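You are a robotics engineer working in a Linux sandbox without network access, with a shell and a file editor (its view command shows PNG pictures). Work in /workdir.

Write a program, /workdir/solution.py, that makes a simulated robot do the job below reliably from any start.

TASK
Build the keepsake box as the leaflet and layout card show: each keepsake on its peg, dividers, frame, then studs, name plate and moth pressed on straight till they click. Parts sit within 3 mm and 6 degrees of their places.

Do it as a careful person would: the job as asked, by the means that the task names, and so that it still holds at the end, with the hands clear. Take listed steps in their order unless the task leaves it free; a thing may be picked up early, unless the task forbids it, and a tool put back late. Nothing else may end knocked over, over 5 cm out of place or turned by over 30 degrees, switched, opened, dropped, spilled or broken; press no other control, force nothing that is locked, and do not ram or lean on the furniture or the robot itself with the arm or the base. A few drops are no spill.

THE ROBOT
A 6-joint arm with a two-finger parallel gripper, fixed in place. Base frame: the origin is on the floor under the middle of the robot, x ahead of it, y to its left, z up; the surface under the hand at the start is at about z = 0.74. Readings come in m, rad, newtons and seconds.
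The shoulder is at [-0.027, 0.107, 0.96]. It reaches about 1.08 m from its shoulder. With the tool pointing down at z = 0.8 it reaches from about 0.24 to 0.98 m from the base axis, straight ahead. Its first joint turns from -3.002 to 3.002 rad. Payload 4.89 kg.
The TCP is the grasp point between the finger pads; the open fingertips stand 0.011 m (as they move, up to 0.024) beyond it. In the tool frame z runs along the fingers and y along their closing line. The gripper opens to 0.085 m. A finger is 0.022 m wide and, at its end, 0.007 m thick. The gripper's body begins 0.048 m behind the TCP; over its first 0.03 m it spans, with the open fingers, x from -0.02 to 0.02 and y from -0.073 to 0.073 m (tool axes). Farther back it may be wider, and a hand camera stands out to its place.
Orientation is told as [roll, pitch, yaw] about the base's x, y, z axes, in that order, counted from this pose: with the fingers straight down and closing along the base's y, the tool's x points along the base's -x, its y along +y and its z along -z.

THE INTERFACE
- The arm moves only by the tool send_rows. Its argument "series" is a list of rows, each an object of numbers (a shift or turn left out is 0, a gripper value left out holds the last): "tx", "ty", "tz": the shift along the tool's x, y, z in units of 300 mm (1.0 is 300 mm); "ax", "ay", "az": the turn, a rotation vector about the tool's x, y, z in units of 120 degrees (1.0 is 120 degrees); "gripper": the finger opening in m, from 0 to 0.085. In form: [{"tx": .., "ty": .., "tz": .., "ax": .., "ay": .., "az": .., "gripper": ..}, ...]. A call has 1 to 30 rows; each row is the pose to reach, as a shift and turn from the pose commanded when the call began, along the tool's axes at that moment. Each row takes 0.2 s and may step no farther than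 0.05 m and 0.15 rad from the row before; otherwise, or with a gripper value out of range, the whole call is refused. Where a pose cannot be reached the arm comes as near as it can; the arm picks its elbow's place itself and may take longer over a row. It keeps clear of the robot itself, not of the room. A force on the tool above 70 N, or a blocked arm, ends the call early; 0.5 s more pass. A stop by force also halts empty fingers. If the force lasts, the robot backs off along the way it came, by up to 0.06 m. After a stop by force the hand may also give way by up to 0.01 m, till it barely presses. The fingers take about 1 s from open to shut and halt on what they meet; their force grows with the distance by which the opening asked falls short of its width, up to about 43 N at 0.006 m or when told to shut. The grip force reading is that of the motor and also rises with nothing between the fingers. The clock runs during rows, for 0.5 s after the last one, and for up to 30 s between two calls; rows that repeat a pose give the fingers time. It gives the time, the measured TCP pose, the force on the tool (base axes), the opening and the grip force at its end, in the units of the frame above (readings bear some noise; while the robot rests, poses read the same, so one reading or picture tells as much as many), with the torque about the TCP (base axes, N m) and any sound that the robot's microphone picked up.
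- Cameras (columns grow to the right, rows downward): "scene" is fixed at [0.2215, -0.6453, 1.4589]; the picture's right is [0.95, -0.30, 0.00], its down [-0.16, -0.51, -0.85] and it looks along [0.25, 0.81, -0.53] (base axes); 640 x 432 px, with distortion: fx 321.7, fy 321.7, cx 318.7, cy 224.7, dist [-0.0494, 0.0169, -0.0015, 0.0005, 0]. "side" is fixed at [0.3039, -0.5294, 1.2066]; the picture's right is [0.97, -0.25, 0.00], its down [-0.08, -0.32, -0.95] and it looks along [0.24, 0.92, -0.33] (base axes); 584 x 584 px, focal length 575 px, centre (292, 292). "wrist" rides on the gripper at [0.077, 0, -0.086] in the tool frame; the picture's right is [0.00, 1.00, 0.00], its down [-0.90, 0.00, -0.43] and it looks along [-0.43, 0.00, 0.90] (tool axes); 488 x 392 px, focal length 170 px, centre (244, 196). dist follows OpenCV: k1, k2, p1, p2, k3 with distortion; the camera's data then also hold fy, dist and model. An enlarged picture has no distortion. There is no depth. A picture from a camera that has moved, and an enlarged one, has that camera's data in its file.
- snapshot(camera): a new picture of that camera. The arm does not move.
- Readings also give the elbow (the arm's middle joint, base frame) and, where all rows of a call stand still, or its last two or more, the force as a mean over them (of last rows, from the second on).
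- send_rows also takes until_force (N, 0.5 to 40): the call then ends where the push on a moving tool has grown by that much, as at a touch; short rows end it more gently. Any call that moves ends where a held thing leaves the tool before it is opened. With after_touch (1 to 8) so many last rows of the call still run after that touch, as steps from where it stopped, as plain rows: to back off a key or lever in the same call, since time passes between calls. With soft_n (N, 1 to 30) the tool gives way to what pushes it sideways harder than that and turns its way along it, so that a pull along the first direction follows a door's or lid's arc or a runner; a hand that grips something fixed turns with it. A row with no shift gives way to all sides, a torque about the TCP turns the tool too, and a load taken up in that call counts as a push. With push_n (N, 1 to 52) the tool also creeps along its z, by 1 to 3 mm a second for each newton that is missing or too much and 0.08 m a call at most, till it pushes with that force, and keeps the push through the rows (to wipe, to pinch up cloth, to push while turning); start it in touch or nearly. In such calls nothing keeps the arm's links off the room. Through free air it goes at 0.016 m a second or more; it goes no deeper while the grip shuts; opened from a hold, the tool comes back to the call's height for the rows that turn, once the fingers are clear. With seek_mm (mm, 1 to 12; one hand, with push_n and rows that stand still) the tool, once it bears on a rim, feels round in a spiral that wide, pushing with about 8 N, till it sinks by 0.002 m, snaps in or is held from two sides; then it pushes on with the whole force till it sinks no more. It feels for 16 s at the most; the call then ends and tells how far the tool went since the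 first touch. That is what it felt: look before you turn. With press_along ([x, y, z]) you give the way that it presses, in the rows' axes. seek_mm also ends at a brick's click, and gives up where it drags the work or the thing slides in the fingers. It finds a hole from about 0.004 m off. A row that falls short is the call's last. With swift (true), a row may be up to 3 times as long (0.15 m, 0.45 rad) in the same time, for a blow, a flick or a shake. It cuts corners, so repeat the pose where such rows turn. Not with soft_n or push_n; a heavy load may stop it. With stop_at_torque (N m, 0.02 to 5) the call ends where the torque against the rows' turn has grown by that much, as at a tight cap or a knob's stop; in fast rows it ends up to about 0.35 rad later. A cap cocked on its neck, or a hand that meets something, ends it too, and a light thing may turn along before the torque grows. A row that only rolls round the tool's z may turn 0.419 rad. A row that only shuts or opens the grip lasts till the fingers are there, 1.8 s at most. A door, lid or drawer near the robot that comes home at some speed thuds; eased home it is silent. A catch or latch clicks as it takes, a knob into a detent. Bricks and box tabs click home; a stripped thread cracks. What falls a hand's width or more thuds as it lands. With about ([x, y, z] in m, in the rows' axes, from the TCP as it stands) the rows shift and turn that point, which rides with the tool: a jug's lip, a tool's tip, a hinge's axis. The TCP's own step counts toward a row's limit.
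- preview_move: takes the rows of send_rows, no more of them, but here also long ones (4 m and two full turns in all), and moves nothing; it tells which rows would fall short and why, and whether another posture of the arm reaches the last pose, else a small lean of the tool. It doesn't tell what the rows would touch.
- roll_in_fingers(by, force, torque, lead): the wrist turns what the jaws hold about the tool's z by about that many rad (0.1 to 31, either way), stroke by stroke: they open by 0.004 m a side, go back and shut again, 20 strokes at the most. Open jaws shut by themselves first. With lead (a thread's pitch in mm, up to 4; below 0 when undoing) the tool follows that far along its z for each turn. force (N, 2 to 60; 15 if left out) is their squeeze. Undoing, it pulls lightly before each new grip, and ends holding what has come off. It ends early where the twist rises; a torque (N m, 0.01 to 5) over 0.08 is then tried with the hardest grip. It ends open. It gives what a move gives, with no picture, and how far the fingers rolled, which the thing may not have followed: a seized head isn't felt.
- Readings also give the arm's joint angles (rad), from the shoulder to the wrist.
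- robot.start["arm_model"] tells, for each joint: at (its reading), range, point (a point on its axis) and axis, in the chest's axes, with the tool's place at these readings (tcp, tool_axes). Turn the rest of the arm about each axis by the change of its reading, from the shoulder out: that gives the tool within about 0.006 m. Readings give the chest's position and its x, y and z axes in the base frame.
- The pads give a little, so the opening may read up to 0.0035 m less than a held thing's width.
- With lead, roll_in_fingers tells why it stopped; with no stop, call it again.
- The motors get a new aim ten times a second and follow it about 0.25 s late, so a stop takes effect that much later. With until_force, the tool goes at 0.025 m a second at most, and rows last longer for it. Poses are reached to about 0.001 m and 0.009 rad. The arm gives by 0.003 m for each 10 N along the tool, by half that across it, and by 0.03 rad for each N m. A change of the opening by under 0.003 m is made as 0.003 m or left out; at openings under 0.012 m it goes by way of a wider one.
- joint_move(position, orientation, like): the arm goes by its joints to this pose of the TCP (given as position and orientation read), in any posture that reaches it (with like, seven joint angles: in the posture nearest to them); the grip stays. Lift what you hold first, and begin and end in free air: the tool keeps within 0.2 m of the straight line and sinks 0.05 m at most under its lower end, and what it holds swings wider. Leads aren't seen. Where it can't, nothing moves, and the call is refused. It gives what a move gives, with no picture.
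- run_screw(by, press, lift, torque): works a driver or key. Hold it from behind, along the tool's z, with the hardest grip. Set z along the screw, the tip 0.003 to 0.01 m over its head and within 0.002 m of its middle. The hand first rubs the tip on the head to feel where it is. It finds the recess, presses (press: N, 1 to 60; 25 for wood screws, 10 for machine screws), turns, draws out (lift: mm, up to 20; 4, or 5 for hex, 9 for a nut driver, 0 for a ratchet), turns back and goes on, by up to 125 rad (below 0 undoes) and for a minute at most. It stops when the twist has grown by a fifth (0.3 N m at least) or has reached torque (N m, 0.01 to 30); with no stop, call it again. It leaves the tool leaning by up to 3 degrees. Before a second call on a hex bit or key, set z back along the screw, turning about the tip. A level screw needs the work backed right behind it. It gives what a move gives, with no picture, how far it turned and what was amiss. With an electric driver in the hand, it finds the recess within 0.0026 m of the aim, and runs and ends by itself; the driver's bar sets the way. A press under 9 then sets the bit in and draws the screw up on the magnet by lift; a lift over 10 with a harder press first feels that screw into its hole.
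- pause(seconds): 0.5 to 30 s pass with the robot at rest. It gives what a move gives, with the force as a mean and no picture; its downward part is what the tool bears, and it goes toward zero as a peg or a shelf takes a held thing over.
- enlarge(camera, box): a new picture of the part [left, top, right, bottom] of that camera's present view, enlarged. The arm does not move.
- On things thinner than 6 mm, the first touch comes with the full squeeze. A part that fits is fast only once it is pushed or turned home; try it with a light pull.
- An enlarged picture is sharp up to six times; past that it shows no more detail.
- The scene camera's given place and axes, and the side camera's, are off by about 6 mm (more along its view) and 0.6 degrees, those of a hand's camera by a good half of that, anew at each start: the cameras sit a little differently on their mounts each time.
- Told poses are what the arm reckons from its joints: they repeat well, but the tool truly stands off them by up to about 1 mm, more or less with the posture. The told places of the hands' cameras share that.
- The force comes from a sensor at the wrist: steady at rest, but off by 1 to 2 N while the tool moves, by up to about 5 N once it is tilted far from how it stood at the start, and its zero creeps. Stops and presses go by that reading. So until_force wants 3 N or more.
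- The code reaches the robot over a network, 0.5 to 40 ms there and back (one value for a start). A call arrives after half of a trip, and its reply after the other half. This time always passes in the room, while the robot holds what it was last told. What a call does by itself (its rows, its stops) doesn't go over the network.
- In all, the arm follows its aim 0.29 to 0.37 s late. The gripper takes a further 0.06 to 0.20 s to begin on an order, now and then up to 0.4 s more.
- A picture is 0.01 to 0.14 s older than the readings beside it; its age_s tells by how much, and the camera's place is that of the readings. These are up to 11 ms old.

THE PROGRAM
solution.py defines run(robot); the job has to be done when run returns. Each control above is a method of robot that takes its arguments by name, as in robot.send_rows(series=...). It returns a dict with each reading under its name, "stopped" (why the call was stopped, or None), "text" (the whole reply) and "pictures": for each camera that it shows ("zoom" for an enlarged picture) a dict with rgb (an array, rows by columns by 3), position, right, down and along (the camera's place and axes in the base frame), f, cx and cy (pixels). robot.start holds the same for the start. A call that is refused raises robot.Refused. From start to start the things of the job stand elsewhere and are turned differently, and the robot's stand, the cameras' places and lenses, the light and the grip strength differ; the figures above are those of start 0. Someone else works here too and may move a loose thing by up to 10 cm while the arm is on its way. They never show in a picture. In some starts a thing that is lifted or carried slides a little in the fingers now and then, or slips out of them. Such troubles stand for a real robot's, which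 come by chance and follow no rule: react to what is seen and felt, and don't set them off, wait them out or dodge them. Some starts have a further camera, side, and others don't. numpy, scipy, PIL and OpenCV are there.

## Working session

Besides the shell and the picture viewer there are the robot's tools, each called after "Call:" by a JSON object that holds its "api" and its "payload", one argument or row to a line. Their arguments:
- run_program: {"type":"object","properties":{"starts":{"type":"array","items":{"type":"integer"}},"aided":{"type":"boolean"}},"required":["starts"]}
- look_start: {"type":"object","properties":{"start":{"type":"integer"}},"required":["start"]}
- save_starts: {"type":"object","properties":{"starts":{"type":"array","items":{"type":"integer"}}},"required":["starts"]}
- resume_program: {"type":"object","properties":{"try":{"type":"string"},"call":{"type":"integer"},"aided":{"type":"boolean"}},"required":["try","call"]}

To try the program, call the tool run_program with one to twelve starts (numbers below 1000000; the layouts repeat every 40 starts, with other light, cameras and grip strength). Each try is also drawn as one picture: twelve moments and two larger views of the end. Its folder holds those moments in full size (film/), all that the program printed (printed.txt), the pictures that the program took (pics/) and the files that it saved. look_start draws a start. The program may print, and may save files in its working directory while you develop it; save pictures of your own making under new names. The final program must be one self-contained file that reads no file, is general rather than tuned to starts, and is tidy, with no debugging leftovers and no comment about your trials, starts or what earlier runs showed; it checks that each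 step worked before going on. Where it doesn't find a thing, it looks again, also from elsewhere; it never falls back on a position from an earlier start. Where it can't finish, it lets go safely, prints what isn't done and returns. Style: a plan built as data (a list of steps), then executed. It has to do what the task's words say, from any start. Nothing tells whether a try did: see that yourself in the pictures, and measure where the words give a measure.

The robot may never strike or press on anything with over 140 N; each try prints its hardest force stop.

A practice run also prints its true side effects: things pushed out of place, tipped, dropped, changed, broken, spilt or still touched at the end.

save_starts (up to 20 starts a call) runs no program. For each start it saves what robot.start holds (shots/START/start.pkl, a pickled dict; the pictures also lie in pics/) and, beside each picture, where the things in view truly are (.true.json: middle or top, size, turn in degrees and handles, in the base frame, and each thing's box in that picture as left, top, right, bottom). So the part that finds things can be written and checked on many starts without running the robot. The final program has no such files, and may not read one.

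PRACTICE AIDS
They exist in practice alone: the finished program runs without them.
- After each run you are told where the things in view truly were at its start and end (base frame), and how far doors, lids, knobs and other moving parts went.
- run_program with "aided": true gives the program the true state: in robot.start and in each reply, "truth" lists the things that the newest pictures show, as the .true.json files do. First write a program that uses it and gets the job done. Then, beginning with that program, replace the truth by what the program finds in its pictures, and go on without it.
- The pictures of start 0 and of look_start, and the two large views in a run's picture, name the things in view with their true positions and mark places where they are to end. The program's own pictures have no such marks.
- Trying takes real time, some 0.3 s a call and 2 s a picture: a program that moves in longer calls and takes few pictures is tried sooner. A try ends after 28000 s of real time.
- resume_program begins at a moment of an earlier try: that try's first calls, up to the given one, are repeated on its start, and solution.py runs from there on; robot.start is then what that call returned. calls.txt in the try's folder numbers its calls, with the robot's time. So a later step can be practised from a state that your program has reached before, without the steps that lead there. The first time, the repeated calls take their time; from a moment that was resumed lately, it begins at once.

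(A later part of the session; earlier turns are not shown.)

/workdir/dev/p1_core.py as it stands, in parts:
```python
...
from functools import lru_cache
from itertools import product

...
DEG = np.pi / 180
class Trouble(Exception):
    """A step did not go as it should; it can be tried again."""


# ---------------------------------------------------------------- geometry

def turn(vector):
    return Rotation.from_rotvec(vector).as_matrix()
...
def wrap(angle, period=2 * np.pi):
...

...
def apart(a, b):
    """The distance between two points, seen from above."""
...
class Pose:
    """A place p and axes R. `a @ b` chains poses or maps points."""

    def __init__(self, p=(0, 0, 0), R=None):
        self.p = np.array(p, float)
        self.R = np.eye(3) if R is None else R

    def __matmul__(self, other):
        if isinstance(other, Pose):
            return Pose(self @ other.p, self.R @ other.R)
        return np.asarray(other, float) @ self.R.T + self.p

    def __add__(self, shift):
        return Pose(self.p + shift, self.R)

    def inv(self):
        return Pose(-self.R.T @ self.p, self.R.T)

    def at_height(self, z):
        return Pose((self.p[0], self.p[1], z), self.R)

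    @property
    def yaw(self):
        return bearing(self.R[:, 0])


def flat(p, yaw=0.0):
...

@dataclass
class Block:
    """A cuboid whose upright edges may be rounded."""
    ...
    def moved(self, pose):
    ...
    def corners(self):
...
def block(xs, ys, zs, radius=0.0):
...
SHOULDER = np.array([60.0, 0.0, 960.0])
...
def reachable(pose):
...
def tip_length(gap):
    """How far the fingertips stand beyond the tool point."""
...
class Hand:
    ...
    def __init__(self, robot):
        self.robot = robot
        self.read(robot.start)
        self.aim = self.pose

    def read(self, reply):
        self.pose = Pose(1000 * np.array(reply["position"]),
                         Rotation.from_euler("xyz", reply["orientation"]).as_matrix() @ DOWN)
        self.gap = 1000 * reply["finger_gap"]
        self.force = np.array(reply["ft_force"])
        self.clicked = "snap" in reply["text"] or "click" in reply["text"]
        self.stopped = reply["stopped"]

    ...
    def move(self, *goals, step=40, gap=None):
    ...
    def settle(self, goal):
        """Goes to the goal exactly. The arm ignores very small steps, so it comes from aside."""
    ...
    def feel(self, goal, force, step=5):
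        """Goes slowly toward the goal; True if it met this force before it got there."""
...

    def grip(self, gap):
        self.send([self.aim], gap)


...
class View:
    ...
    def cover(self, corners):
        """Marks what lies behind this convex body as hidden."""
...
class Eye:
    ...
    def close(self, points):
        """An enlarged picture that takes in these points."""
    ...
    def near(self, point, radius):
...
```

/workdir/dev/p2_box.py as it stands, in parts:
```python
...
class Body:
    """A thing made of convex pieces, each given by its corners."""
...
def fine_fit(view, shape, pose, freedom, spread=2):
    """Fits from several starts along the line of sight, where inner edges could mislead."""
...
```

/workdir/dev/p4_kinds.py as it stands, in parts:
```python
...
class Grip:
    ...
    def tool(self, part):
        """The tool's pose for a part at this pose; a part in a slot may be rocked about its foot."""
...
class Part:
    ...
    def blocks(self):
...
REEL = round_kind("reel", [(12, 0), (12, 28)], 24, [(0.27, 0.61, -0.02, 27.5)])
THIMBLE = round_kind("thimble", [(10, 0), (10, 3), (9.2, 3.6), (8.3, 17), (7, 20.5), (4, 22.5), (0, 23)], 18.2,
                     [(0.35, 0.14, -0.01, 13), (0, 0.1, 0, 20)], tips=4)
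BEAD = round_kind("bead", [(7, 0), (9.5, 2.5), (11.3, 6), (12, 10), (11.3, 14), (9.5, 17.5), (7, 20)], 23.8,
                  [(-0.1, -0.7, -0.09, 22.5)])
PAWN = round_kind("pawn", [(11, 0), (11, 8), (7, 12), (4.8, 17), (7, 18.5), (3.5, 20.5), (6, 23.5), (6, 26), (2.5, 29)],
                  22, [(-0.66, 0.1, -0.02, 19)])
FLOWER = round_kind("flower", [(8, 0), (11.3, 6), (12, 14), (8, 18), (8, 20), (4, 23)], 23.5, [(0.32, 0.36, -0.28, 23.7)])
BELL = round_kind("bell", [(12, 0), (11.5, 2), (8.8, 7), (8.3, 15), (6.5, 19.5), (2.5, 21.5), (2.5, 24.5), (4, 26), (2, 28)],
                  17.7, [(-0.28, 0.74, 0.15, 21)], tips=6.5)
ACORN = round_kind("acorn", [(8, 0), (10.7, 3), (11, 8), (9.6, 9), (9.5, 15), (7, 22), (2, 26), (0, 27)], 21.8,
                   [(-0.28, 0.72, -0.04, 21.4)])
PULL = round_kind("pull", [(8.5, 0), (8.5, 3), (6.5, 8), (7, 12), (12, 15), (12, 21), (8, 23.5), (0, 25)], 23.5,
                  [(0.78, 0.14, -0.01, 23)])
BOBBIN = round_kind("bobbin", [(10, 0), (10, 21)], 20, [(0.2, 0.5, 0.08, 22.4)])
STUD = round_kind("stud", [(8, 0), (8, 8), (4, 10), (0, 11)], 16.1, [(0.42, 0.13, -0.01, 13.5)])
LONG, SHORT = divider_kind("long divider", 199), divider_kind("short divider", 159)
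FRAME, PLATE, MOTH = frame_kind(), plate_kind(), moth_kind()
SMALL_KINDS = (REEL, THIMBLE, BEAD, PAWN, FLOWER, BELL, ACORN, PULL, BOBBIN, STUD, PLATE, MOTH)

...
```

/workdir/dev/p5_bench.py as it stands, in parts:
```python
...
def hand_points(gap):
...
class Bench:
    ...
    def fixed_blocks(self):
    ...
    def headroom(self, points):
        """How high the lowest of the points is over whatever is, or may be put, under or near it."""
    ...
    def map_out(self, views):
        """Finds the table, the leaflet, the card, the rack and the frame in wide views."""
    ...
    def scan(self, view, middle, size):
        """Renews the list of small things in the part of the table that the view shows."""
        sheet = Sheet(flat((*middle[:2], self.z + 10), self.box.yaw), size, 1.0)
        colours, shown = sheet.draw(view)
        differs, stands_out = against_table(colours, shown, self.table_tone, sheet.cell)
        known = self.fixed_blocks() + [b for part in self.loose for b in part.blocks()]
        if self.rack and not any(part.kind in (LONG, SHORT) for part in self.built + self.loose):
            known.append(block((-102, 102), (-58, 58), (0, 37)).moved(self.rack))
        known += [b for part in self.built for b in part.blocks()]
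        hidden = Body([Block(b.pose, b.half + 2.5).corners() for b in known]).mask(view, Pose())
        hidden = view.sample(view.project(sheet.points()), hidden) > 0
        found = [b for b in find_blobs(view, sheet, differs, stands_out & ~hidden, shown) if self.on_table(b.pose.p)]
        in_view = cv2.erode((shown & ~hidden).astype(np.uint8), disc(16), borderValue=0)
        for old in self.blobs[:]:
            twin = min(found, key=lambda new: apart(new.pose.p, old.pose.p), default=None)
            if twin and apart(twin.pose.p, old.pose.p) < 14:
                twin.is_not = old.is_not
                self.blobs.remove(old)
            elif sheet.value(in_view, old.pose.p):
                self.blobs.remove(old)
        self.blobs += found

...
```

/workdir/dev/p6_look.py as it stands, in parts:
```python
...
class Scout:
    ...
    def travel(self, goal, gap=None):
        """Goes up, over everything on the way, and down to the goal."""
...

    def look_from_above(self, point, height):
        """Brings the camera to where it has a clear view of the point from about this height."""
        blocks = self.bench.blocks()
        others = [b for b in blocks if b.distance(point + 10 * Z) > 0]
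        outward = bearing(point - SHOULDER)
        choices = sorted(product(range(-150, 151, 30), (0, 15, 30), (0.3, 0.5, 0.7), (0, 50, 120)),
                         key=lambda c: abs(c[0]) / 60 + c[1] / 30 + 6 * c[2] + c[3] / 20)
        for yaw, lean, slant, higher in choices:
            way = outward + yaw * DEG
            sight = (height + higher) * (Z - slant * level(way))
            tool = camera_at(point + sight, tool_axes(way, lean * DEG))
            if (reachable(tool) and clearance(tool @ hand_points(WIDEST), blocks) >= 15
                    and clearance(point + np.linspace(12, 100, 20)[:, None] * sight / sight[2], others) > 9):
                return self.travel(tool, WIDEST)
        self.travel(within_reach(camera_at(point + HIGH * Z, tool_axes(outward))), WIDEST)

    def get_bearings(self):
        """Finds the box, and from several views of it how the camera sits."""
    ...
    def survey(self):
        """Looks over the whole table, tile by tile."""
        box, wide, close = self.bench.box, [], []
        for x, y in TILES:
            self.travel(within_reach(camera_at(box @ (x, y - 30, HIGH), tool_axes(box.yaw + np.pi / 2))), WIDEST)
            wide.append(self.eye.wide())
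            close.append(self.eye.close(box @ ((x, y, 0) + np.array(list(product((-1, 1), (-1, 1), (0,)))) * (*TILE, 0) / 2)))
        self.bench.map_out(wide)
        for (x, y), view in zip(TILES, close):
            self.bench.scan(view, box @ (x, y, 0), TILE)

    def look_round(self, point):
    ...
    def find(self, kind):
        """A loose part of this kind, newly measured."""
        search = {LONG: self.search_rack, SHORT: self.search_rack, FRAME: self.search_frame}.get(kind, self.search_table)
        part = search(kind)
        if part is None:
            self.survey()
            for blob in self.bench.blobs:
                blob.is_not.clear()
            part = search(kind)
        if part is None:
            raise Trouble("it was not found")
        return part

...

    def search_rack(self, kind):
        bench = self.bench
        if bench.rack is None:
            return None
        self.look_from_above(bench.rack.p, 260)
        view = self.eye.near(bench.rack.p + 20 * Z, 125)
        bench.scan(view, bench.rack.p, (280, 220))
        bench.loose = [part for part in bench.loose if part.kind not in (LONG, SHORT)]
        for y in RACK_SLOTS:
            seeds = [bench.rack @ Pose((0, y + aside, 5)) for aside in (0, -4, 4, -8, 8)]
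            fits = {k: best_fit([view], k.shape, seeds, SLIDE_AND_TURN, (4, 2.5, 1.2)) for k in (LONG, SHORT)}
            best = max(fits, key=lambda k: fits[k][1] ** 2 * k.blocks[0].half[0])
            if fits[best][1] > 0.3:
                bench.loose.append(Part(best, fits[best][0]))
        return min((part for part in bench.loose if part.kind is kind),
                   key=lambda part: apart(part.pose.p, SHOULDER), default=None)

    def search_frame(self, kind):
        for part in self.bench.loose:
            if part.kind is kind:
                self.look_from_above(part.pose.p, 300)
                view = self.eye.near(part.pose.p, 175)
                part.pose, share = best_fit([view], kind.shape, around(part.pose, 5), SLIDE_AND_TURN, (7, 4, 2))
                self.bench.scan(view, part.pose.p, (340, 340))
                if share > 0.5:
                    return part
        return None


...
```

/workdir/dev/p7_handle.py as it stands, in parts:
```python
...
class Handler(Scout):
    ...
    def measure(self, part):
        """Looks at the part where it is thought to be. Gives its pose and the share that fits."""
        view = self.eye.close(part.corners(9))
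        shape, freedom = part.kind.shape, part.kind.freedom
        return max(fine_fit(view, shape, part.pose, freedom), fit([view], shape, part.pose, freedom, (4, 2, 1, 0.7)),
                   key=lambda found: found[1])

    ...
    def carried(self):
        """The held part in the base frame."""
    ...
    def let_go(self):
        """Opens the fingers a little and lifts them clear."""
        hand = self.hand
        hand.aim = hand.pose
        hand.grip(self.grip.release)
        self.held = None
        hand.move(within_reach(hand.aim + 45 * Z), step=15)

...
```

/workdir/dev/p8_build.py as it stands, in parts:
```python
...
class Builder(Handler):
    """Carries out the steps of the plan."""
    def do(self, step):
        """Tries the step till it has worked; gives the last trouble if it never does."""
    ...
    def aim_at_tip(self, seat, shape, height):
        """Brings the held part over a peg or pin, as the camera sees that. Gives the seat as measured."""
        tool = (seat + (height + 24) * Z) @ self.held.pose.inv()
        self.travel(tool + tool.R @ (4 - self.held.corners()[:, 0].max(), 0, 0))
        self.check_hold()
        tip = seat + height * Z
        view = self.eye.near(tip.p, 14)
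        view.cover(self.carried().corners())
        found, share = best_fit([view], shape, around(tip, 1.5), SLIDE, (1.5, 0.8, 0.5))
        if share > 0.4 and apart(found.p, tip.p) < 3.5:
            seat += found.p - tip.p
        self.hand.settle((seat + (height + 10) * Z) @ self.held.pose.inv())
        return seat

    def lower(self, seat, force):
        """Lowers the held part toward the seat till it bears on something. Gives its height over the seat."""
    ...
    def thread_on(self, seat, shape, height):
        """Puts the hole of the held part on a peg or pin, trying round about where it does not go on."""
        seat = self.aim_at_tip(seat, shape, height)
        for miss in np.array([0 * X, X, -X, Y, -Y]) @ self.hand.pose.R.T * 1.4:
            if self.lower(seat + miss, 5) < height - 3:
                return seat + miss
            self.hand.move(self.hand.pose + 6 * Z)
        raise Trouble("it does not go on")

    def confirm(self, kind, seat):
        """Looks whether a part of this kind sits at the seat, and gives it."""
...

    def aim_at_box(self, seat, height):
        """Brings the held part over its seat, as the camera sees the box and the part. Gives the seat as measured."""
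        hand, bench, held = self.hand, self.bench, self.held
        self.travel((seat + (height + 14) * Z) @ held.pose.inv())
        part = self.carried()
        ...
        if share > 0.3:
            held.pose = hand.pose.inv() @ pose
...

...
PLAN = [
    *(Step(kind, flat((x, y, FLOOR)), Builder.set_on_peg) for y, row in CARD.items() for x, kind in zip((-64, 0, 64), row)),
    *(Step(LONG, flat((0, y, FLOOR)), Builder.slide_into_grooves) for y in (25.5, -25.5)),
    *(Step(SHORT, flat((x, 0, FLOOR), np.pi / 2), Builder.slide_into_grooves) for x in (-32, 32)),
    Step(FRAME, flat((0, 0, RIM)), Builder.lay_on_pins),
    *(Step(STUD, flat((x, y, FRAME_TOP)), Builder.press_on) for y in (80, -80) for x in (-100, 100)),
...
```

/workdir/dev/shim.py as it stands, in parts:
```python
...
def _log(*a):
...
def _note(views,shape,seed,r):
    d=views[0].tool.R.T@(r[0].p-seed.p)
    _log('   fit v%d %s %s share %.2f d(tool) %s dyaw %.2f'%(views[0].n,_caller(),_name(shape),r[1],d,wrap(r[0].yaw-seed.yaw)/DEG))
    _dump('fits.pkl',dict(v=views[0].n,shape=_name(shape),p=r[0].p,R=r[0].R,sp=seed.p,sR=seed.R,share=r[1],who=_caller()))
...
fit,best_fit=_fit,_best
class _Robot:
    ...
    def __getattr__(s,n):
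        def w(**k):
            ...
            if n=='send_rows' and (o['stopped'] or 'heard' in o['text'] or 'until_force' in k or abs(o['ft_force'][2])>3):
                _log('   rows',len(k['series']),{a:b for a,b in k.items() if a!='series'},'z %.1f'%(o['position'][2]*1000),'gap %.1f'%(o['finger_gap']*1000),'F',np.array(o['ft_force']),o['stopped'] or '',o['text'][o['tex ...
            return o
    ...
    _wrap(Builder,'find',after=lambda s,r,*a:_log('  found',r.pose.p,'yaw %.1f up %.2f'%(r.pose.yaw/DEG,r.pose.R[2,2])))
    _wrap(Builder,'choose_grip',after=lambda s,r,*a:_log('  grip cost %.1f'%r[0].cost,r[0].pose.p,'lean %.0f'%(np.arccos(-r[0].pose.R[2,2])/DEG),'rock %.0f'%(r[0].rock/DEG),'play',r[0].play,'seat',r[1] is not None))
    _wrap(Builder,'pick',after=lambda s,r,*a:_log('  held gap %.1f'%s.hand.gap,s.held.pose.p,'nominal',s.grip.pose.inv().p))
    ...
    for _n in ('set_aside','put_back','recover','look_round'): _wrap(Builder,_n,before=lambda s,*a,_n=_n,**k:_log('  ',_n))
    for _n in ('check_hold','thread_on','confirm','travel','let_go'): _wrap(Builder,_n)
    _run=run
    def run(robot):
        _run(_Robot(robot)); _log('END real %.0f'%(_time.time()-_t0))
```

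View /workdir/pics/m.png

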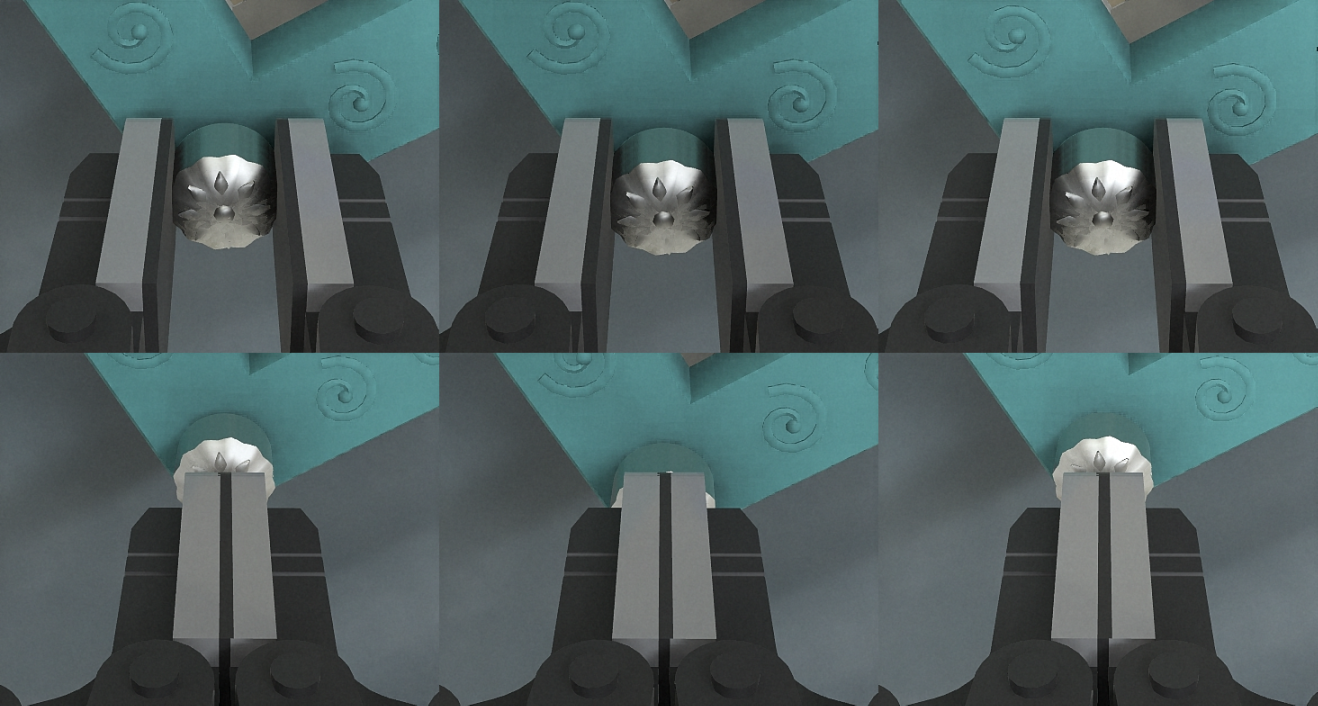

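```bash
cd /workdir
python3 - <<'EOF'
import re
def sub(f,a,b,n=1):
    s=open(f).read(); assert s.count(a)>=1,(f,a); open(f,'w').write(s.replace(a,b) if n==0 else s.replace(a,b,n))
f='dev/p1_core.py'
sub(f,'''    """A step did not go as it should; it can be tried again."""
''','''    """A step did not go as it should; it can be tried again."""


class Stuck(Exception):
    """A step cannot be done."""
''')
sub(f,'''        self.robot = robot
        self.read(robot.start)''','''        self.robot, self.clicks = robot, 0
        self.read(robot.start)''')
sub(f,'''        self.clicked = "snap" in reply["text"] or "click" in reply["text"]''','''        self.clicks += "snap" in reply["text"] or "click" in reply["text"]''')
sub(f,'''    def grip(self, gap):''','''    def ease(self):
        """Takes the pressure off whatever the tool bears on."""
        if np.linalg.norm(self.aim.p - self.pose.p) > 1:
            self.move(self.pose)

    def grip(self, gap):''')
f='dev/p5_bench.py'
sub(f,'''        known = self.fixed_blocks() + [b for part in self.loose for b in part.blocks()]
        if self.rack and not any(part.kind in (LONG, SHORT) for part in self.built + self.loose):
            known.append(block((-102, 102), (-58, 58), (0, 37)).moved(self.rack))
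        known += [b for part in self.built for b in part.blocks()]
''','''        known = self.fixed_blocks() + [b for part in self.built + self.loose for b in part.blocks()]
''')
f='dev/p6_look.py'
sub(f,'''        self.bench.map_out(wide)
''','''        self.bench.map_out(wide)
        if self.bench.rack:
            self.look_at_rack()
''')
sub(f,'''            raise Trouble("it was not found")''','''            raise Stuck("it was not found")''')
s=open(f).read()
a=s.index('    def search_rack'); b=s.index('    def search_frame')
s=s[:a]+'''    def look_at_rack(self):
        """Renews the list of dividers that stand in the rack. Gives the view."""
        bench = self.bench
        self.look_from_above(bench.rack.p, 260)
        view = self.eye.near(bench.rack.p + 20 * Z, 125)
        bench.loose = [part for part in bench.loose if part.kind not in DIVIDERS]
        for y in RACK_SLOTS:
            seeds = [bench.rack @ Pose((0, y + aside, 5)) for aside in (0, -4, 4, -8, 8)]
            fits = {k: best_fit([view], k.shape, seeds, SLIDE_AND_TURN, (4, 2.5, 1.2)) for k in DIVIDERS}
            best = max(fits, key=lambda k: fits[k][1] ** 2 * k.blocks[0].half[0])
            if fits[best][1] > 0.3:
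                bench.loose.append(Part(best, fits[best][0]))
        return view

    def search_rack(self, kind):
        bench = self.bench
        if bench.rack:
            bench.scan(self.look_at_rack(), bench.rack.p, (280, 220))
        return min((part for part in bench.loose if part.kind is kind),
                   key=lambda part: apart(part.pose.p, SHOULDER), default=None)

'''+s[b:]
a=s.index('    def look_from_above')
s=s[:a]+'''    def travel_round(self, goal):
        """Carries the held part to the goal by a way that does not cross the box."""
        box, held = self.bench.box, self.held
        points = np.vstack([hand_points(round(self.hand.gap))[::5], held.corners()])
        start, end = (box.inv() @ (pose @ held.pose.p) for pose in (self.hand.aim, goal))
        stations = [np.array((x, y, end[2])) for x, y in product((-150, end[0], 150), (-130, end[1], 108))]
        tools = [goal + box.R @ (station - end) for station in stations]
        usable = [i for i, tool in enumerate(tools) if reachable(tool) and self.bench.headroom(tool @ points) > 8]

        def cost(way):
            line = [start, *(stations[i] for i in way), end]
            return sum(apart(a, b) * (1 + 30 * (np.abs(np.linspace(a, b, 40)[:, :2]) < (120, 100)).all(1).mean()) + 1
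                       for a, b in zip(line, line[1:]))

        for i in min((way for n in range(4) for way in permutations(usable, n)), key=cost):
            self.travel(tools[i])
        self.travel(goal)

'''+s[a:]
open(f,'w').write(s)
sub('dev/p1_core.py','from itertools import product','from itertools import permutations, product')
f='dev/p4_kinds.py'
sub(f,'''SMALL_KINDS = (REEL, THIMBLE, BEAD, PAWN, FLOWER, BELL, ACORN, PULL, BOBBIN, STUD, PLATE, MOTH)''','''DIVIDERS, CAPS = (LONG, SHORT), (STUD, PLATE, MOTH)
SMALL_KINDS = (REEL, THIMBLE, BEAD, PAWN, FLOWER, BELL, ACORN, PULL, BOBBIN) + CAPS''')
sub(f,'''    @property
    def middle(self):
        return self.shape.points[:, 2].max() / 2 * Z
''','''    @property
    def height(self):
        return self.shape.points[:, 2].max()
''')
f='dev/p7_handle.py'
sub(f,'''        return max(fine_fit(view, shape, part.pose, freedom), fit([view], shape, part.pose, freedom, (4, 2, 1, 0.7)),
                   key=lambda found: found[1])''','''        found = fit([view], shape, part.pose, freedom, (4, 2, 1, 0.7))
        if part.kind in SMALL_KINDS:
            found = max(found, fine_fit(view, shape, part.pose, freedom), key=lambda found: found[1])
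        return found''')
sub(f,'''        hand.aim = hand.pose
        hand.grip(self.grip.release)''','''        hand.ease()
        hand.grip(self.grip.release)''')
f='dev/p8_build.py'
sub(f,'''        hand.aim = hand.pose
        hand.move(within_reach''','''        hand.ease()
        hand.move(within_reach''')
sub(f,'''        self.travel(tool + tool.R @ (4 - self.held.corners()[:, 0].max(), 0, 0))
''','''        travel = self.travel_round if self.held.kind in CAPS else self.travel
        travel(tool + tool.R @ (4 - self.held.corners()[:, 0].max(), 0, 0))
''')
sub(f,'''            self.hand.move(self.hand.pose + 6 * Z)
''','''            self.hand.move(self.hand.aim + 6 * Z)
''')
s=open(f).read()
a=s.index('    def aim_at_box'); b=s.index('@dataclass\nclass Step')
s=s[:a]+'''    def rest_on_rim(self, seat):
        """Levels the held divider on the rim beside its grooves, and measures it and the box
        there. Gives the seat as measured."""
        hand, bench, held = self.hand, self.bench, self.held
        rest = seat @ Pose((0, 9, RIM - FLOOR))
        self.travel((rest + 18 * Z) @ held.pose.inv())
        if self.lower(rest + -3 * Z, 8) < -2:
            raise Trouble("it does not span the box")
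        pose = self.carried().pose
        part = Part(held.kind, flat((*pose.p[:2], rest.p[2]), pose.yaw))
        view = self.eye.close(bench.box @ BOX_CORNERS)
        view.cover(part.corners(1.5))
        box, share = fit([view], BOX_RIM, bench.box, STAY_LEVEL, (3, 1.5, 1.0))
        if share > 0.5:
            box = box.at_height(bench.z)
            seat, bench.box = box @ bench.box.inv() @ seat, box
        along = part.pose.R[:, 0] * np.sign(part.pose.R[:, 0] @ hand.pose.R[:, 0])
        end = part.pose.p + held.kind.blocks[0].half[0] * along
        view = self.eye.close(end + np.array(list(product((-9, 9), (-9, 9), (0, 31)))))
        outline = Body(held.kind.shape.pieces, pitch=0.3)
        pose, share = fit([view], outline, part.pose, SLIDE, (3, 1.5, 0.7))
        held.pose = hand.pose.inv() @ (pose if share > 0.5 else part.pose)
        return seat

    def slide_into_grooves(self, seat):
        hand, held = self.hand, self.held
        for along, across in ((0, 0), (0, 0), (0.7, 0), (-0.7, 0), (0, 0.6), (0, -0.6)):
            seat = self.rest_on_rim(seat)
            target = seat @ Pose((along, across, 0))
            hand.move(hand.aim + 5 * Z)
            hand.settle((target + (RIM - FLOOR + 4) * Z) @ held.pose.inv())
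            if self.lower(target, 8) < 2:
                self.let_go()
                return Part(held.kind, seat)
            hand.move((target + (RIM + 22) * Z) @ held.pose.inv(), step=10)
        raise Trouble("it does not go into its grooves")

    def lay_on_pins(self, seat):
        hand, held = self.hand, self.held
        for _ in range(3):
            self.travel((seat + (PIN_TOP - RIM + 14) * Z) @ held.pose.inv())
            part = self.carried()
            pose, share = fit([self.eye.close(part.corners(10))], FRAME.shape, part.pose, FREE, (6, 3, 1.5, 0.8))
            if share > 0.4:
                held.pose = hand.pose.inv() @ pose
            hand.settle((seat + (PIN_TOP - RIM + 6) * Z) @ held.pose.inv())
            if self.lower(seat, 10) < 5:
                self.let_go()
                return self.confirm(FRAME, seat)
        raise Trouble("it does not go down over the pins")

    def press_on(self, seat):
        """Sets the held cap on its pin, then presses it home with the shut fingertips."""
        hand, kind, clicks = self.hand, self.held.kind, self.hand.clicks
        seat = self.thread_on(seat, PIN, PIN_TOP - FRAME_TOP)
        self.let_go()
        part = self.confirm(kind, seat)
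        top = Pose(seat.p + (kind.height + tip_length(0)) * Z, hand.aim.R)
        for _ in range(3):
            if hand.clicks == clicks:
                hand.move(top + 14 * Z)
                hand.grip(0)
                hand.feel(top + -3 * Z, 4)
                while hand.clicks == clicks and hand.force[2] < 52 and hand.aim.p[2] > top.p[2] - 36:
                    hand.move(hand.aim + -4 * Z)
                hand.move(top + 25 * Z, step=10)
        if hand.clicks == clicks:
            raise Stuck("it does not click")
        return part


'''+s[b:]
open(f,'w').write(s)
sub('dev/shim.py',"np.arccos(-r[0].pose.R[2,2])","np.arccos(np.clip(-r[0].pose.R[2,2],-1,1))")
sub('dev/shim.py',"o['stopped'] or '',","(o['stopped'] or '').replace('stopped in ','')[:32],")
sub('dev/shim.py',"'d(tool) %s dyaw %.2f'","'d(tool) %s dyaw %.2f'") if False else None
sub('dev/shim.py',"d,wrap(r[0].yaw-seed.yaw)/DEG))","d,wrap(r[0].yaw-seed.yaw)/DEG),'up %.1f'%(np.arccos(np.clip(r[0].R[2,2],-1,1))/DEG) if r[0].R[2,2]<0.99999 else '')")
sub('dev/shim.py',"for _n in ('check_hold',","for _n in ('rest_on_rim','slide_into_grooves','lay_on_pins','press_on','check_hold',")
open('dev/t_goon.py','w').write('''    def run(robot):
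        b=Builder(_Robot(robot)); b.get_bearings(); b.survey()
        for step in PLAN:
            try: b.do(step)
            except Stuck as e: print('SKIP',step.kind.name,e); _log('SKIP',e)
            except Trouble as e: print('ABORT',e); break
        b.travel(b.hand.aim.at_height(b.bench.z+250)); _log('END real %.0f'%(_time.time()-_t0)); print('built',len(b.bench.built),'clicks',b.hand.clicks)
''')
EOF
grep -n "\.middle" dev/p*.py; dev/build.sh shim.py t_goon.py; dev/lg.sh 020 4 "STEP red\|STEP reel" 40 | cut -c1-130
```

```text
[44|48] == STEP reel [-64. 51. 6.] real 34
[47|53] found [967.8 449.54 740.23] yaw -152.8 up 1.00
[47|53] grip cost 5.6 [ 7.66 -7.66 25.9 ] lean 45 rock 0 play 12 seat False
[49|56] fit v28 measure<pick REEL share 0.63 d(tool) [ 0.26 0.3 -0.26] dyaw 0.00
[49|56] fit v28 measure<pick REEL share 0.60 d(tool) [-3.89 0.37 3.9 ] dyaw 0.00
[51|60] rows 8 {'until_force': 5} z 774.8 gap 36.9 F [0.8 0.1 1.2] row 8: FORCE
[51|60] !! TROUBLE in pick the fingers met something on the way down
[51|60] recover
[52|62] look_round
[57|68] found [967.66 449.63 740.23] yaw -152.8 up 1.00
[57|68] grip cost 5.6 [ 7.66 -7.66 25.9 ] lean 45 rock 0 play 12 seat False
[59|71] fit v32 measure<pick REEL share 0.60 d(tool) [ 0.11 0.13 -0.11] dyaw 0.00
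[59|71] fit v32 measure<pick REEL share 0.65 d(tool) [-4.03 0.28 4.08] dyaw 0.00
[59|71] !! TROUBLE in pick it is no longer where it was seen
[59|71] recover
[60|72] look_round
[65|78] found [967.84 449.37 740.23] yaw -152.4 up 1.00
[65|78] grip cost 5.6 [ 7.66 -7.66 25.9 ] lean 45 rock 0 play 12 seat False
[67|81] fit v36 measure<pick REEL share 0.59 d(tool) [ 0.44 0.37 -0.44] dyaw 0.00
[67|81] fit v36 measure<pick REEL share 0.58 d(tool) [-3.67 0.55 3.66] dyaw 0.00
[71|88] rows 8 {'until_force': 5} z 774.5 gap 35.6 F [ 1. -0.1 1.2] row 8: FORCE
[71|88] !! TROUBLE in pick the fingers met something on the way down
[71|88] recover
[72|90] look_round
[77|95] found [968. 449.66 740.23] yaw -153.0 up 1.00
[77|95] grip cost 5.6 [ 7.66 -7.66 25.9 ] lean 45 rock 0 play 12 seat False
[79|98] fit v40 measure<pick REEL share 0.59 d(tool) [ 0.59 0.04 -0.6 ] dyaw 0.00
[79|98] fit v40 measure<pick REEL share 0.65 d(tool) [-3.52 0.14 3.55] dyaw 0.00
[79|98] !! TROUBLE in pick it is no longer where it was seen
[79|98] recover
[80|100] look_round
[85|105] found [967.54 449.42 740.23] yaw -152.4 up 1.00
[85|105] grip cost 5.6 [ 7.66 -7.66 25.9 ] lean 45 rock 0 play 12 seat False
[87|108] fit v44 measure<pick REEL share 0.62 d(tool) [ 0.37 0.42 -0.37] dyaw 0.00
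[87|108] fit v44 measure<pick REEL share 0.64 d(tool) [-3.73 0.55 3.76] dyaw 0.00
[87|108] !! TROUBLE in pick it is no longer where it was seen
[87|108] recover
[88|110] look_round
[93|115] found [967.36 449.69 740.23] yaw -151.5 up 1.00
[93|115] grip cost 5.6 [ 7.66 -7.66 25.9 ] lean 45 rock 0 play 12 seat Falseawk: warning: escape sequence `\|' treated as plain `|'
```

Call:
{"api": "run_program", "payload": {
  "starts": [0,1,4,7,8,9]
}}

```text
start 0: the program ran to its end; ended at 1135 s after 851 calls; force stops 0; side effects: none; picture: runs/023_start0/film.png
truly, at the start (base frame, m): long divider middle [0.805, 0.364, 0.76], turned -45.0 degrees; short divider middle [0.781, 0.34, 0.76], turned -45.0 degrees; long divider middle [0.855, 0.414, 0.76], turned -45.0 degrees; short divider middle [0.83, 0.389, 0.76], turned -45.0 degrees; red thread reel middle [0.786, 0.106, 0.754], turned -2.0 degrees; silver thimble middle [0.763, 0.28, 0.752], turned -10.0 degrees; blue melon bead middle [0.617, 0.189, 0.75], turned 100.0 degrees; chess pawn middle [0.56, 0.285, 0.755], turned -172.0 degrees; clay flower middle [0.701, 0.268, 0.751], turned -169.0 degrees; brass bell middle [0.656, 0.348, 0.754], turned -34.0 degrees; wooden acorn middle [0.696, 0.596, 0.754], turned -41.0 degrees; china drawer pull middle [0.796, 0.171, 0.752], turned -158.0 degrees; green thread bobbin middle [0.694, 0.126, 0.75], turned -178.0 degrees; face frame middle [0.27, 0.699, 0.746], turned 54.0 degrees; corner stud middle [0.366, 0.842, 0.745], turned 40.0 degrees; corner stud middle [0.741, 0.538, 0.745], turned 121.0 degrees
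truly, at the end (base frame, m): long divider middle [0.566, 0.496, 0.761], turned -45.0 degrees; short divider middle [0.526, 0.5, 0.761], turned 45.0 degrees; long divider middle [0.53, 0.46, 0.761], turned 135.0 degrees; short divider middle [0.571, 0.455, 0.761], turned 45.0 degrees; red thread reel middle [0.539, 0.559, 0.76], turned 55.0 degrees; silver thimble middle [0.585, 0.514, 0.757], turned 1.0 degrees; blue melon bead middle [0.63, 0.469, 0.756], turned 133.0 degrees; chess pawn middle [0.504, 0.523, 0.76], turned -137.0 degrees; clay flower middle [0.549, 0.478, 0.757], turned -159.0 degrees; brass bell middle [0.594, 0.432, 0.76], turned -62.0 degrees; wooden acorn middle [0.468, 0.487, 0.759], turned -31.0 degrees; china drawer pull middle [0.513, 0.442, 0.758], turned -124.0 degrees; green thread bobbin middle [0.558, 0.397, 0.756], turned -145.0 degrees; face frame middle [0.549, 0.478, 0.784], turned -45.0 degrees; corner stud middle [0.676, 0.464, 0.796], turned 15.0 degrees; corner stud middle [0.421, 0.492, 0.796], turned -130.0 degrees
flower: it does not go on
long divider: a move was stopped: stopped in row 3: the held thing left the tool; the commanded pose is now the measured one
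name plate: a move was stopped: stopped in row 4: the held thing left the tool; the commanded pose is now the measured one
SKIP name plate it does not click
moth: it does not go on
moth: it does not go on
moth: it does not go on
moth: it does not go on
moth: it does not go on
built 18 clicks 4

start 1: the program ran to its end; ended at 905 s after 710 calls; force stops 0; side effects: none; picture: runs/023_start1/film.png
truly, at the start (base frame, m): long divider middle [0.876, 0.223, 0.76], turned -45.0 degrees; short divider middle [0.851, 0.198, 0.76], turned -45.0 degrees; long divider middle [0.926, 0.272, 0.76], turned -45.0 degrees; short divider middle [0.901, 0.247, 0.76], turned -45.0 degrees; red thread reel middle [0.899, -0.004, 0.754], turned -26.0 degrees; silver thimble middle [0.837, 0.078, 0.752], turned 82.0 degrees; blue melon bead middle [0.849, -0.036, 0.75], turned -42.0 degrees; chess pawn middle [0.601, 0.141, 0.755], turned -23.0 degrees; clay flower middle [0.799, -0.01, 0.751], turned -59.0 degrees; brass bell middle [0.726, 0.149, 0.754], turned 149.0 degrees; wooden acorn middle [0.681, 0.111, 0.754], turned -108.0 degrees; china drawer pull middle [0.742, 0.22, 0.752], turned 95.0 degrees; green thread bobbin middle [0.788, 0.058, 0.75], turned 155.0 degrees; face frame middle [0.347, 0.595, 0.746], turned -18.0 degrees; corner stud middle [0.594, 0.552, 0.745], turned -115.0 degrees; corner stud middle [0.526, 0.536, 0.745], turned -147.0 degrees
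truly, at the end (base frame, m): long divider middle [0.637, 0.354, 0.761], turned -45.0 degrees; short divider middle [0.597, 0.358, 0.761], turned 45.0 degrees; long divider middle [0.601, 0.318, 0.761], turned -45.0 degrees; short divider middle [0.642, 0.313, 0.761], turned 45.0 degrees; red thread reel middle [0.61, 0.417, 0.76], turned 35.0 degrees; silver thimble middle [0.655, 0.372, 0.757], turned 108.0 degrees; blue melon bead middle [0.701, 0.326, 0.756], turned 21.0 degrees; chess pawn middle [0.574, 0.381, 0.76], turned 23.0 degrees; clay flower middle [0.62, 0.336, 0.757], turned -24.0 degrees; brass bell middle [0.665, 0.291, 0.76], turned 129.0 degrees; wooden acorn middle [0.538, 0.345, 0.759], turned -56.0 degrees; china drawer pull middle [0.584, 0.3, 0.758], turned 125.0 degrees; green thread bobbin middle [0.629, 0.254, 0.756], turned -163.0 degrees; face frame middle [0.62, 0.335, 0.784], turned -45.0 degrees; corner stud middle [0.605, 0.463, 0.796], turned -117.0 degrees; corner stud middle [0.492, 0.35, 0.796], turned -152.0 degrees
flower: it does not go on
stud: a move was stopped: stopped in row 10: the held thing left the tool; the commanded pose is now the measured one
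name plate: a move was stopped: stopped in row 13: the held thing left the tool; the commanded pose is now the measured one
name plate: it is not seen in its place
SKIP name plate it was not found
built 19 clicks 5

start 4: the program ran to its end; ended at 971 s after 767 calls; force stops 0; side effects: none; picture: runs/023_start4/film.png
truly, at the start (base frame, m): long divider middle [0.841, 0.4, 0.76], turned -45.0 degrees; short divider middle [0.816, 0.375, 0.76], turned -45.0 degrees; long divider middle [0.89, 0.449, 0.76], turned -45.0 degrees; short divider middle [0.865, 0.425, 0.76], turned -45.0 degrees; red thread reel middle [0.969, 0.45, 0.754], turned -36.0 degrees; silver thimble middle [0.797, 0.204, 0.752], turned 55.0 degrees; blue melon bead middle [0.564, 0.297, 0.75], turned -34.0 degrees; chess pawn middle [0.535, 0.326, 0.755], turned -44.0 degrees; clay flower middle [0.877, 0.263, 0.751], turned 92.0 degrees; brass bell middle [1.005, 0.417, 0.754], turned 51.0 degrees; wooden acorn middle [0.676, 0.34, 0.754], turned -79.0 degrees; china drawer pull middle [0.718, 0.259, 0.752], turned 158.0 degrees; green thread bobbin middle [0.744, 0.333, 0.75], turned 117.0 degrees; face frame middle [0.385, 0.642, 0.746], turned 51.0 degrees; corner stud middle [0.469, 0.824, 0.745], turned 81.0 degrees; corner stud middle [0.447, 0.462, 0.745], turned 3.0 degrees
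truly, at the end (base frame, m): long divider middle [0.601, 0.531, 0.761], turned -45.0 degrees; short divider middle [0.56, 0.536, 0.761], turned 45.0 degrees; long divider middle [0.565, 0.495, 0.761], turned -45.0 degrees; short divider middle [0.605, 0.491, 0.761], turned 45.0 degrees; red thread reel middle [0.574, 0.595, 0.76], turned 156.0 degrees; silver thimble middle [0.619, 0.549, 0.757], turned 70.0 degrees; blue melon bead middle [0.664, 0.504, 0.756], turned 13.0 degrees; chess pawn middle [0.538, 0.559, 0.76], turned -26.0 degrees; clay flower middle [0.583, 0.513, 0.757], turned 108.0 degrees; brass bell middle [0.628, 0.468, 0.76], turned 22.0 degrees; wooden acorn middle [0.502, 0.523, 0.759], turned -45.0 degrees; china drawer pull middle [0.547, 0.477, 0.758], turned 171.0 degrees; green thread bobbin middle [0.591, 0.432, 0.756], turned 133.0 degrees; face frame middle [0.583, 0.513, 0.784], turned -45.0 degrees; corner stud middle [0.456, 0.528, 0.796], turned 64.0 degrees; corner stud middle [0.71, 0.499, 0.796], turned -10.0 degrees
thimble: a move was stopped: stopped in row 4: the held thing left the tool; the commanded pose is now the measured one
SKIP thimble it was not found
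name plate: it is not seen in its place
SKIP name plate it was not found
built 18 clicks 5

start 7: the program ran to its end; ended at 965 s after 747 calls; force stops 0; side effects: none; picture: runs/023_start7/film.png
truly, at the start (base frame, m): long divider middle [0.805, 0.364, 0.76], turned -45.0 degrees; short divider middle [0.781, 0.339, 0.76], turned -45.0 degrees; long divider middle [0.855, 0.414, 0.76], turned -45.0 degrees; short divider middle [0.83, 0.389, 0.76], turned -45.0 degrees; red thread reel middle [0.685, 0.363, 0.754], turned 157.0 degrees; silver thimble middle [0.95, 0.471, 0.752], turned 13.0 degrees; blue melon bead middle [0.413, 0.4, 0.75], turned -13.0 degrees; chess pawn middle [0.5, 0.315, 0.755], turned -139.0 degrees; clay flower middle [0.717, 0.163, 0.751], turned 110.0 degrees; brass bell middle [0.734, 0.242, 0.754], turned 163.0 degrees; wooden acorn middle [0.647, 0.248, 0.754], turned 142.0 degrees; china drawer pull middle [0.777, 0.129, 0.752], turned 33.0 degrees; green thread bobbin middle [0.833, 0.219, 0.75], turned -73.0 degrees; face frame middle [0.28, 0.653, 0.746], turned -36.0 degrees; corner stud middle [0.677, 0.57, 0.745], turned -4.0 degrees; corner stud middle [0.378, 0.451, 0.745], turned 22.0 degrees
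truly, at the end (base frame, m): long divider middle [0.566, 0.496, 0.761], turned 135.0 degrees; short divider middle [0.525, 0.501, 0.761], turned 45.0 degrees; long divider middle [0.53, 0.46, 0.761], turned -45.0 degrees; short divider middle [0.57, 0.456, 0.761], turned 45.0 degrees; red thread reel middle [0.539, 0.56, 0.76], turned -179.0 degrees; silver thimble middle [0.584, 0.515, 0.757], turned -27.0 degrees; blue melon bead middle [0.63, 0.47, 0.756], turned -6.0 degrees; chess pawn middle [0.502, 0.524, 0.76], turned -110.0 degrees; clay flower middle [0.548, 0.479, 0.757], turned 141.0 degrees; brass bell middle [0.593, 0.434, 0.76], turned 135.0 degrees; wooden acorn middle [0.467, 0.488, 0.759], turned 179.0 degrees; china drawer pull middle [0.512, 0.443, 0.758], turned 70.0 degrees; green thread bobbin middle [0.557, 0.398, 0.756], turned -50.0 degrees; face frame middle [0.548, 0.479, 0.784], turned 135.0 degrees; corner stud middle [0.421, 0.493, 0.796], turned 5.0 degrees; corner stud middle [0.534, 0.606, 0.796], turned 20.0 degrees
SKIP name plate it does not click
moth: it does not go on
moth: it does not go on
built 19 clicks 5

start 8: the program ran to its end; ended at 856 s after 644 calls; force stops 0; side effects: none; picture: runs/023_start8/film.png
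truly, at the start (base frame, m): long divider middle [0.4, -0.629, 0.76], turned -135.0 degrees; short divider middle [0.375, -0.604, 0.76], turned -135.0 degrees; long divider middle [0.449, -0.678, 0.76], turned -135.0 degrees; short divider middle [0.424, -0.653, 0.76], turned -135.0 degrees; red thread reel middle [0.47, -0.772, 0.754], turned 92.0 degrees; silver thimble middle [0.358, -0.432, 0.752], turned -127.0 degrees; blue melon bead middle [0.276, -0.571, 0.75], turned -44.0 degrees; chess pawn middle [0.306, -0.442, 0.755], turned -63.0 degrees; clay flower middle [0.308, -0.753, 0.751], turned -140.0 degrees; brass bell middle [0.334, -0.549, 0.754], turned -108.0 degrees; wooden acorn middle [0.292, -0.38, 0.754], turned -1.0 degrees; china drawer pull middle [0.226, -0.488, 0.752], turned -145.0 degrees; green thread bobbin middle [0.256, -0.52, 0.75], turned -42.0 degrees; face frame middle [0.683, -0.117, 0.746], turned -36.0 degrees; corner stud middle [0.551, -0.204, 0.745], turned 86.0 degrees; corner stud middle [0.583, -0.242, 0.745], turned 140.0 degrees
truly, at the end (base frame, m): long divider middle [0.53, -0.39, 0.761], turned -135.0 degrees; short divider middle [0.535, -0.349, 0.761], turned -45.0 degrees; long divider middle [0.494, -0.354, 0.761], turned -135.0 degrees; short divider middle [0.49, -0.395, 0.761], turned -45.0 degrees; red thread reel middle [0.594, -0.362, 0.76], turned 81.0 degrees; silver thimble middle [0.548, -0.408, 0.757], turned -79.0 degrees; blue melon bead middle [0.504, -0.454, 0.756], turned -2.0 degrees; chess pawn middle [0.558, -0.327, 0.76], turned -28.0 degrees; clay flower middle [0.512, -0.372, 0.757], turned -127.0 degrees; brass bell middle [0.467, -0.418, 0.76], turned -131.0 degrees; wooden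 acorn middle [0.521, -0.291, 0.759], turned 35.0 degrees; china drawer pull middle [0.476, -0.336, 0.758], turned -124.0 degrees; green thread bobbin middle [0.431, -0.381, 0.756], turned -20.0 degrees; face frame middle [0.513, -0.372, 0.784], turned -135.0 degrees; corner stud middle [0.527, -0.245, 0.796], turned 135.0 degrees; corner stud middle [0.385, -0.386, 0.796], turned 37.0 degrees
thimble: it is no longer where it was seen
moth: it does not go on
built 20 clicks 6

start 9: the program ran to its end; ended at 919 s after 747 calls; force stops 0; side effects: none; picture: runs/023_start9/film.png
truly, at the start (base frame, m): long divider middle [0.876, 0.364, 0.76], turned -45.0 degrees; short divider middle [0.851, 0.339, 0.76], turned -45.0 degrees; long divider middle [0.926, 0.414, 0.76], turned -45.0 degrees; short divider middle [0.901, 0.389, 0.76], turned -45.0 degrees; red thread reel middle [0.712, 0.229, 0.754], turned 111.0 degrees; silver thimble middle [0.833, 0.14, 0.752], turned 121.0 degrees; blue melon bead middle [0.517, 0.386, 0.75], turned 13.0 degrees; chess pawn middle [0.737, 0.292, 0.755], turned -143.0 degrees; clay flower middle [0.842, 0.23, 0.751], turned -81.0 degrees; brass bell middle [0.685, 0.332, 0.754], turned 168.0 degrees; wooden acorn middle [0.605, 0.262, 0.754], turned 3.0 degrees; china drawer pull middle [0.798, 0.475, 0.752], turned 58.0 degrees; green thread bobbin middle [0.643, 0.3, 0.75], turned 33.0 degrees; face frame middle [0.396, 0.632, 0.746], turned -46.0 degrees; corner stud middle [0.528, 0.737, 0.745], turned 172.0 degrees; corner stud middle [0.433, 0.808, 0.745], turned -42.0 degrees
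truly, at the end (base frame, m): 
SKIP bead it was not found
bobbin: it is no longer where it was seen
stud: a move was stopped: stopped in row 4: the held thing left the tool; the commanded pose is now the measured one
SKIP stud it was not found
SKIP stud it was not found
moth: it does not go on
moth: it does not go on
moth: it does not go on
built 17 clicks 4
```

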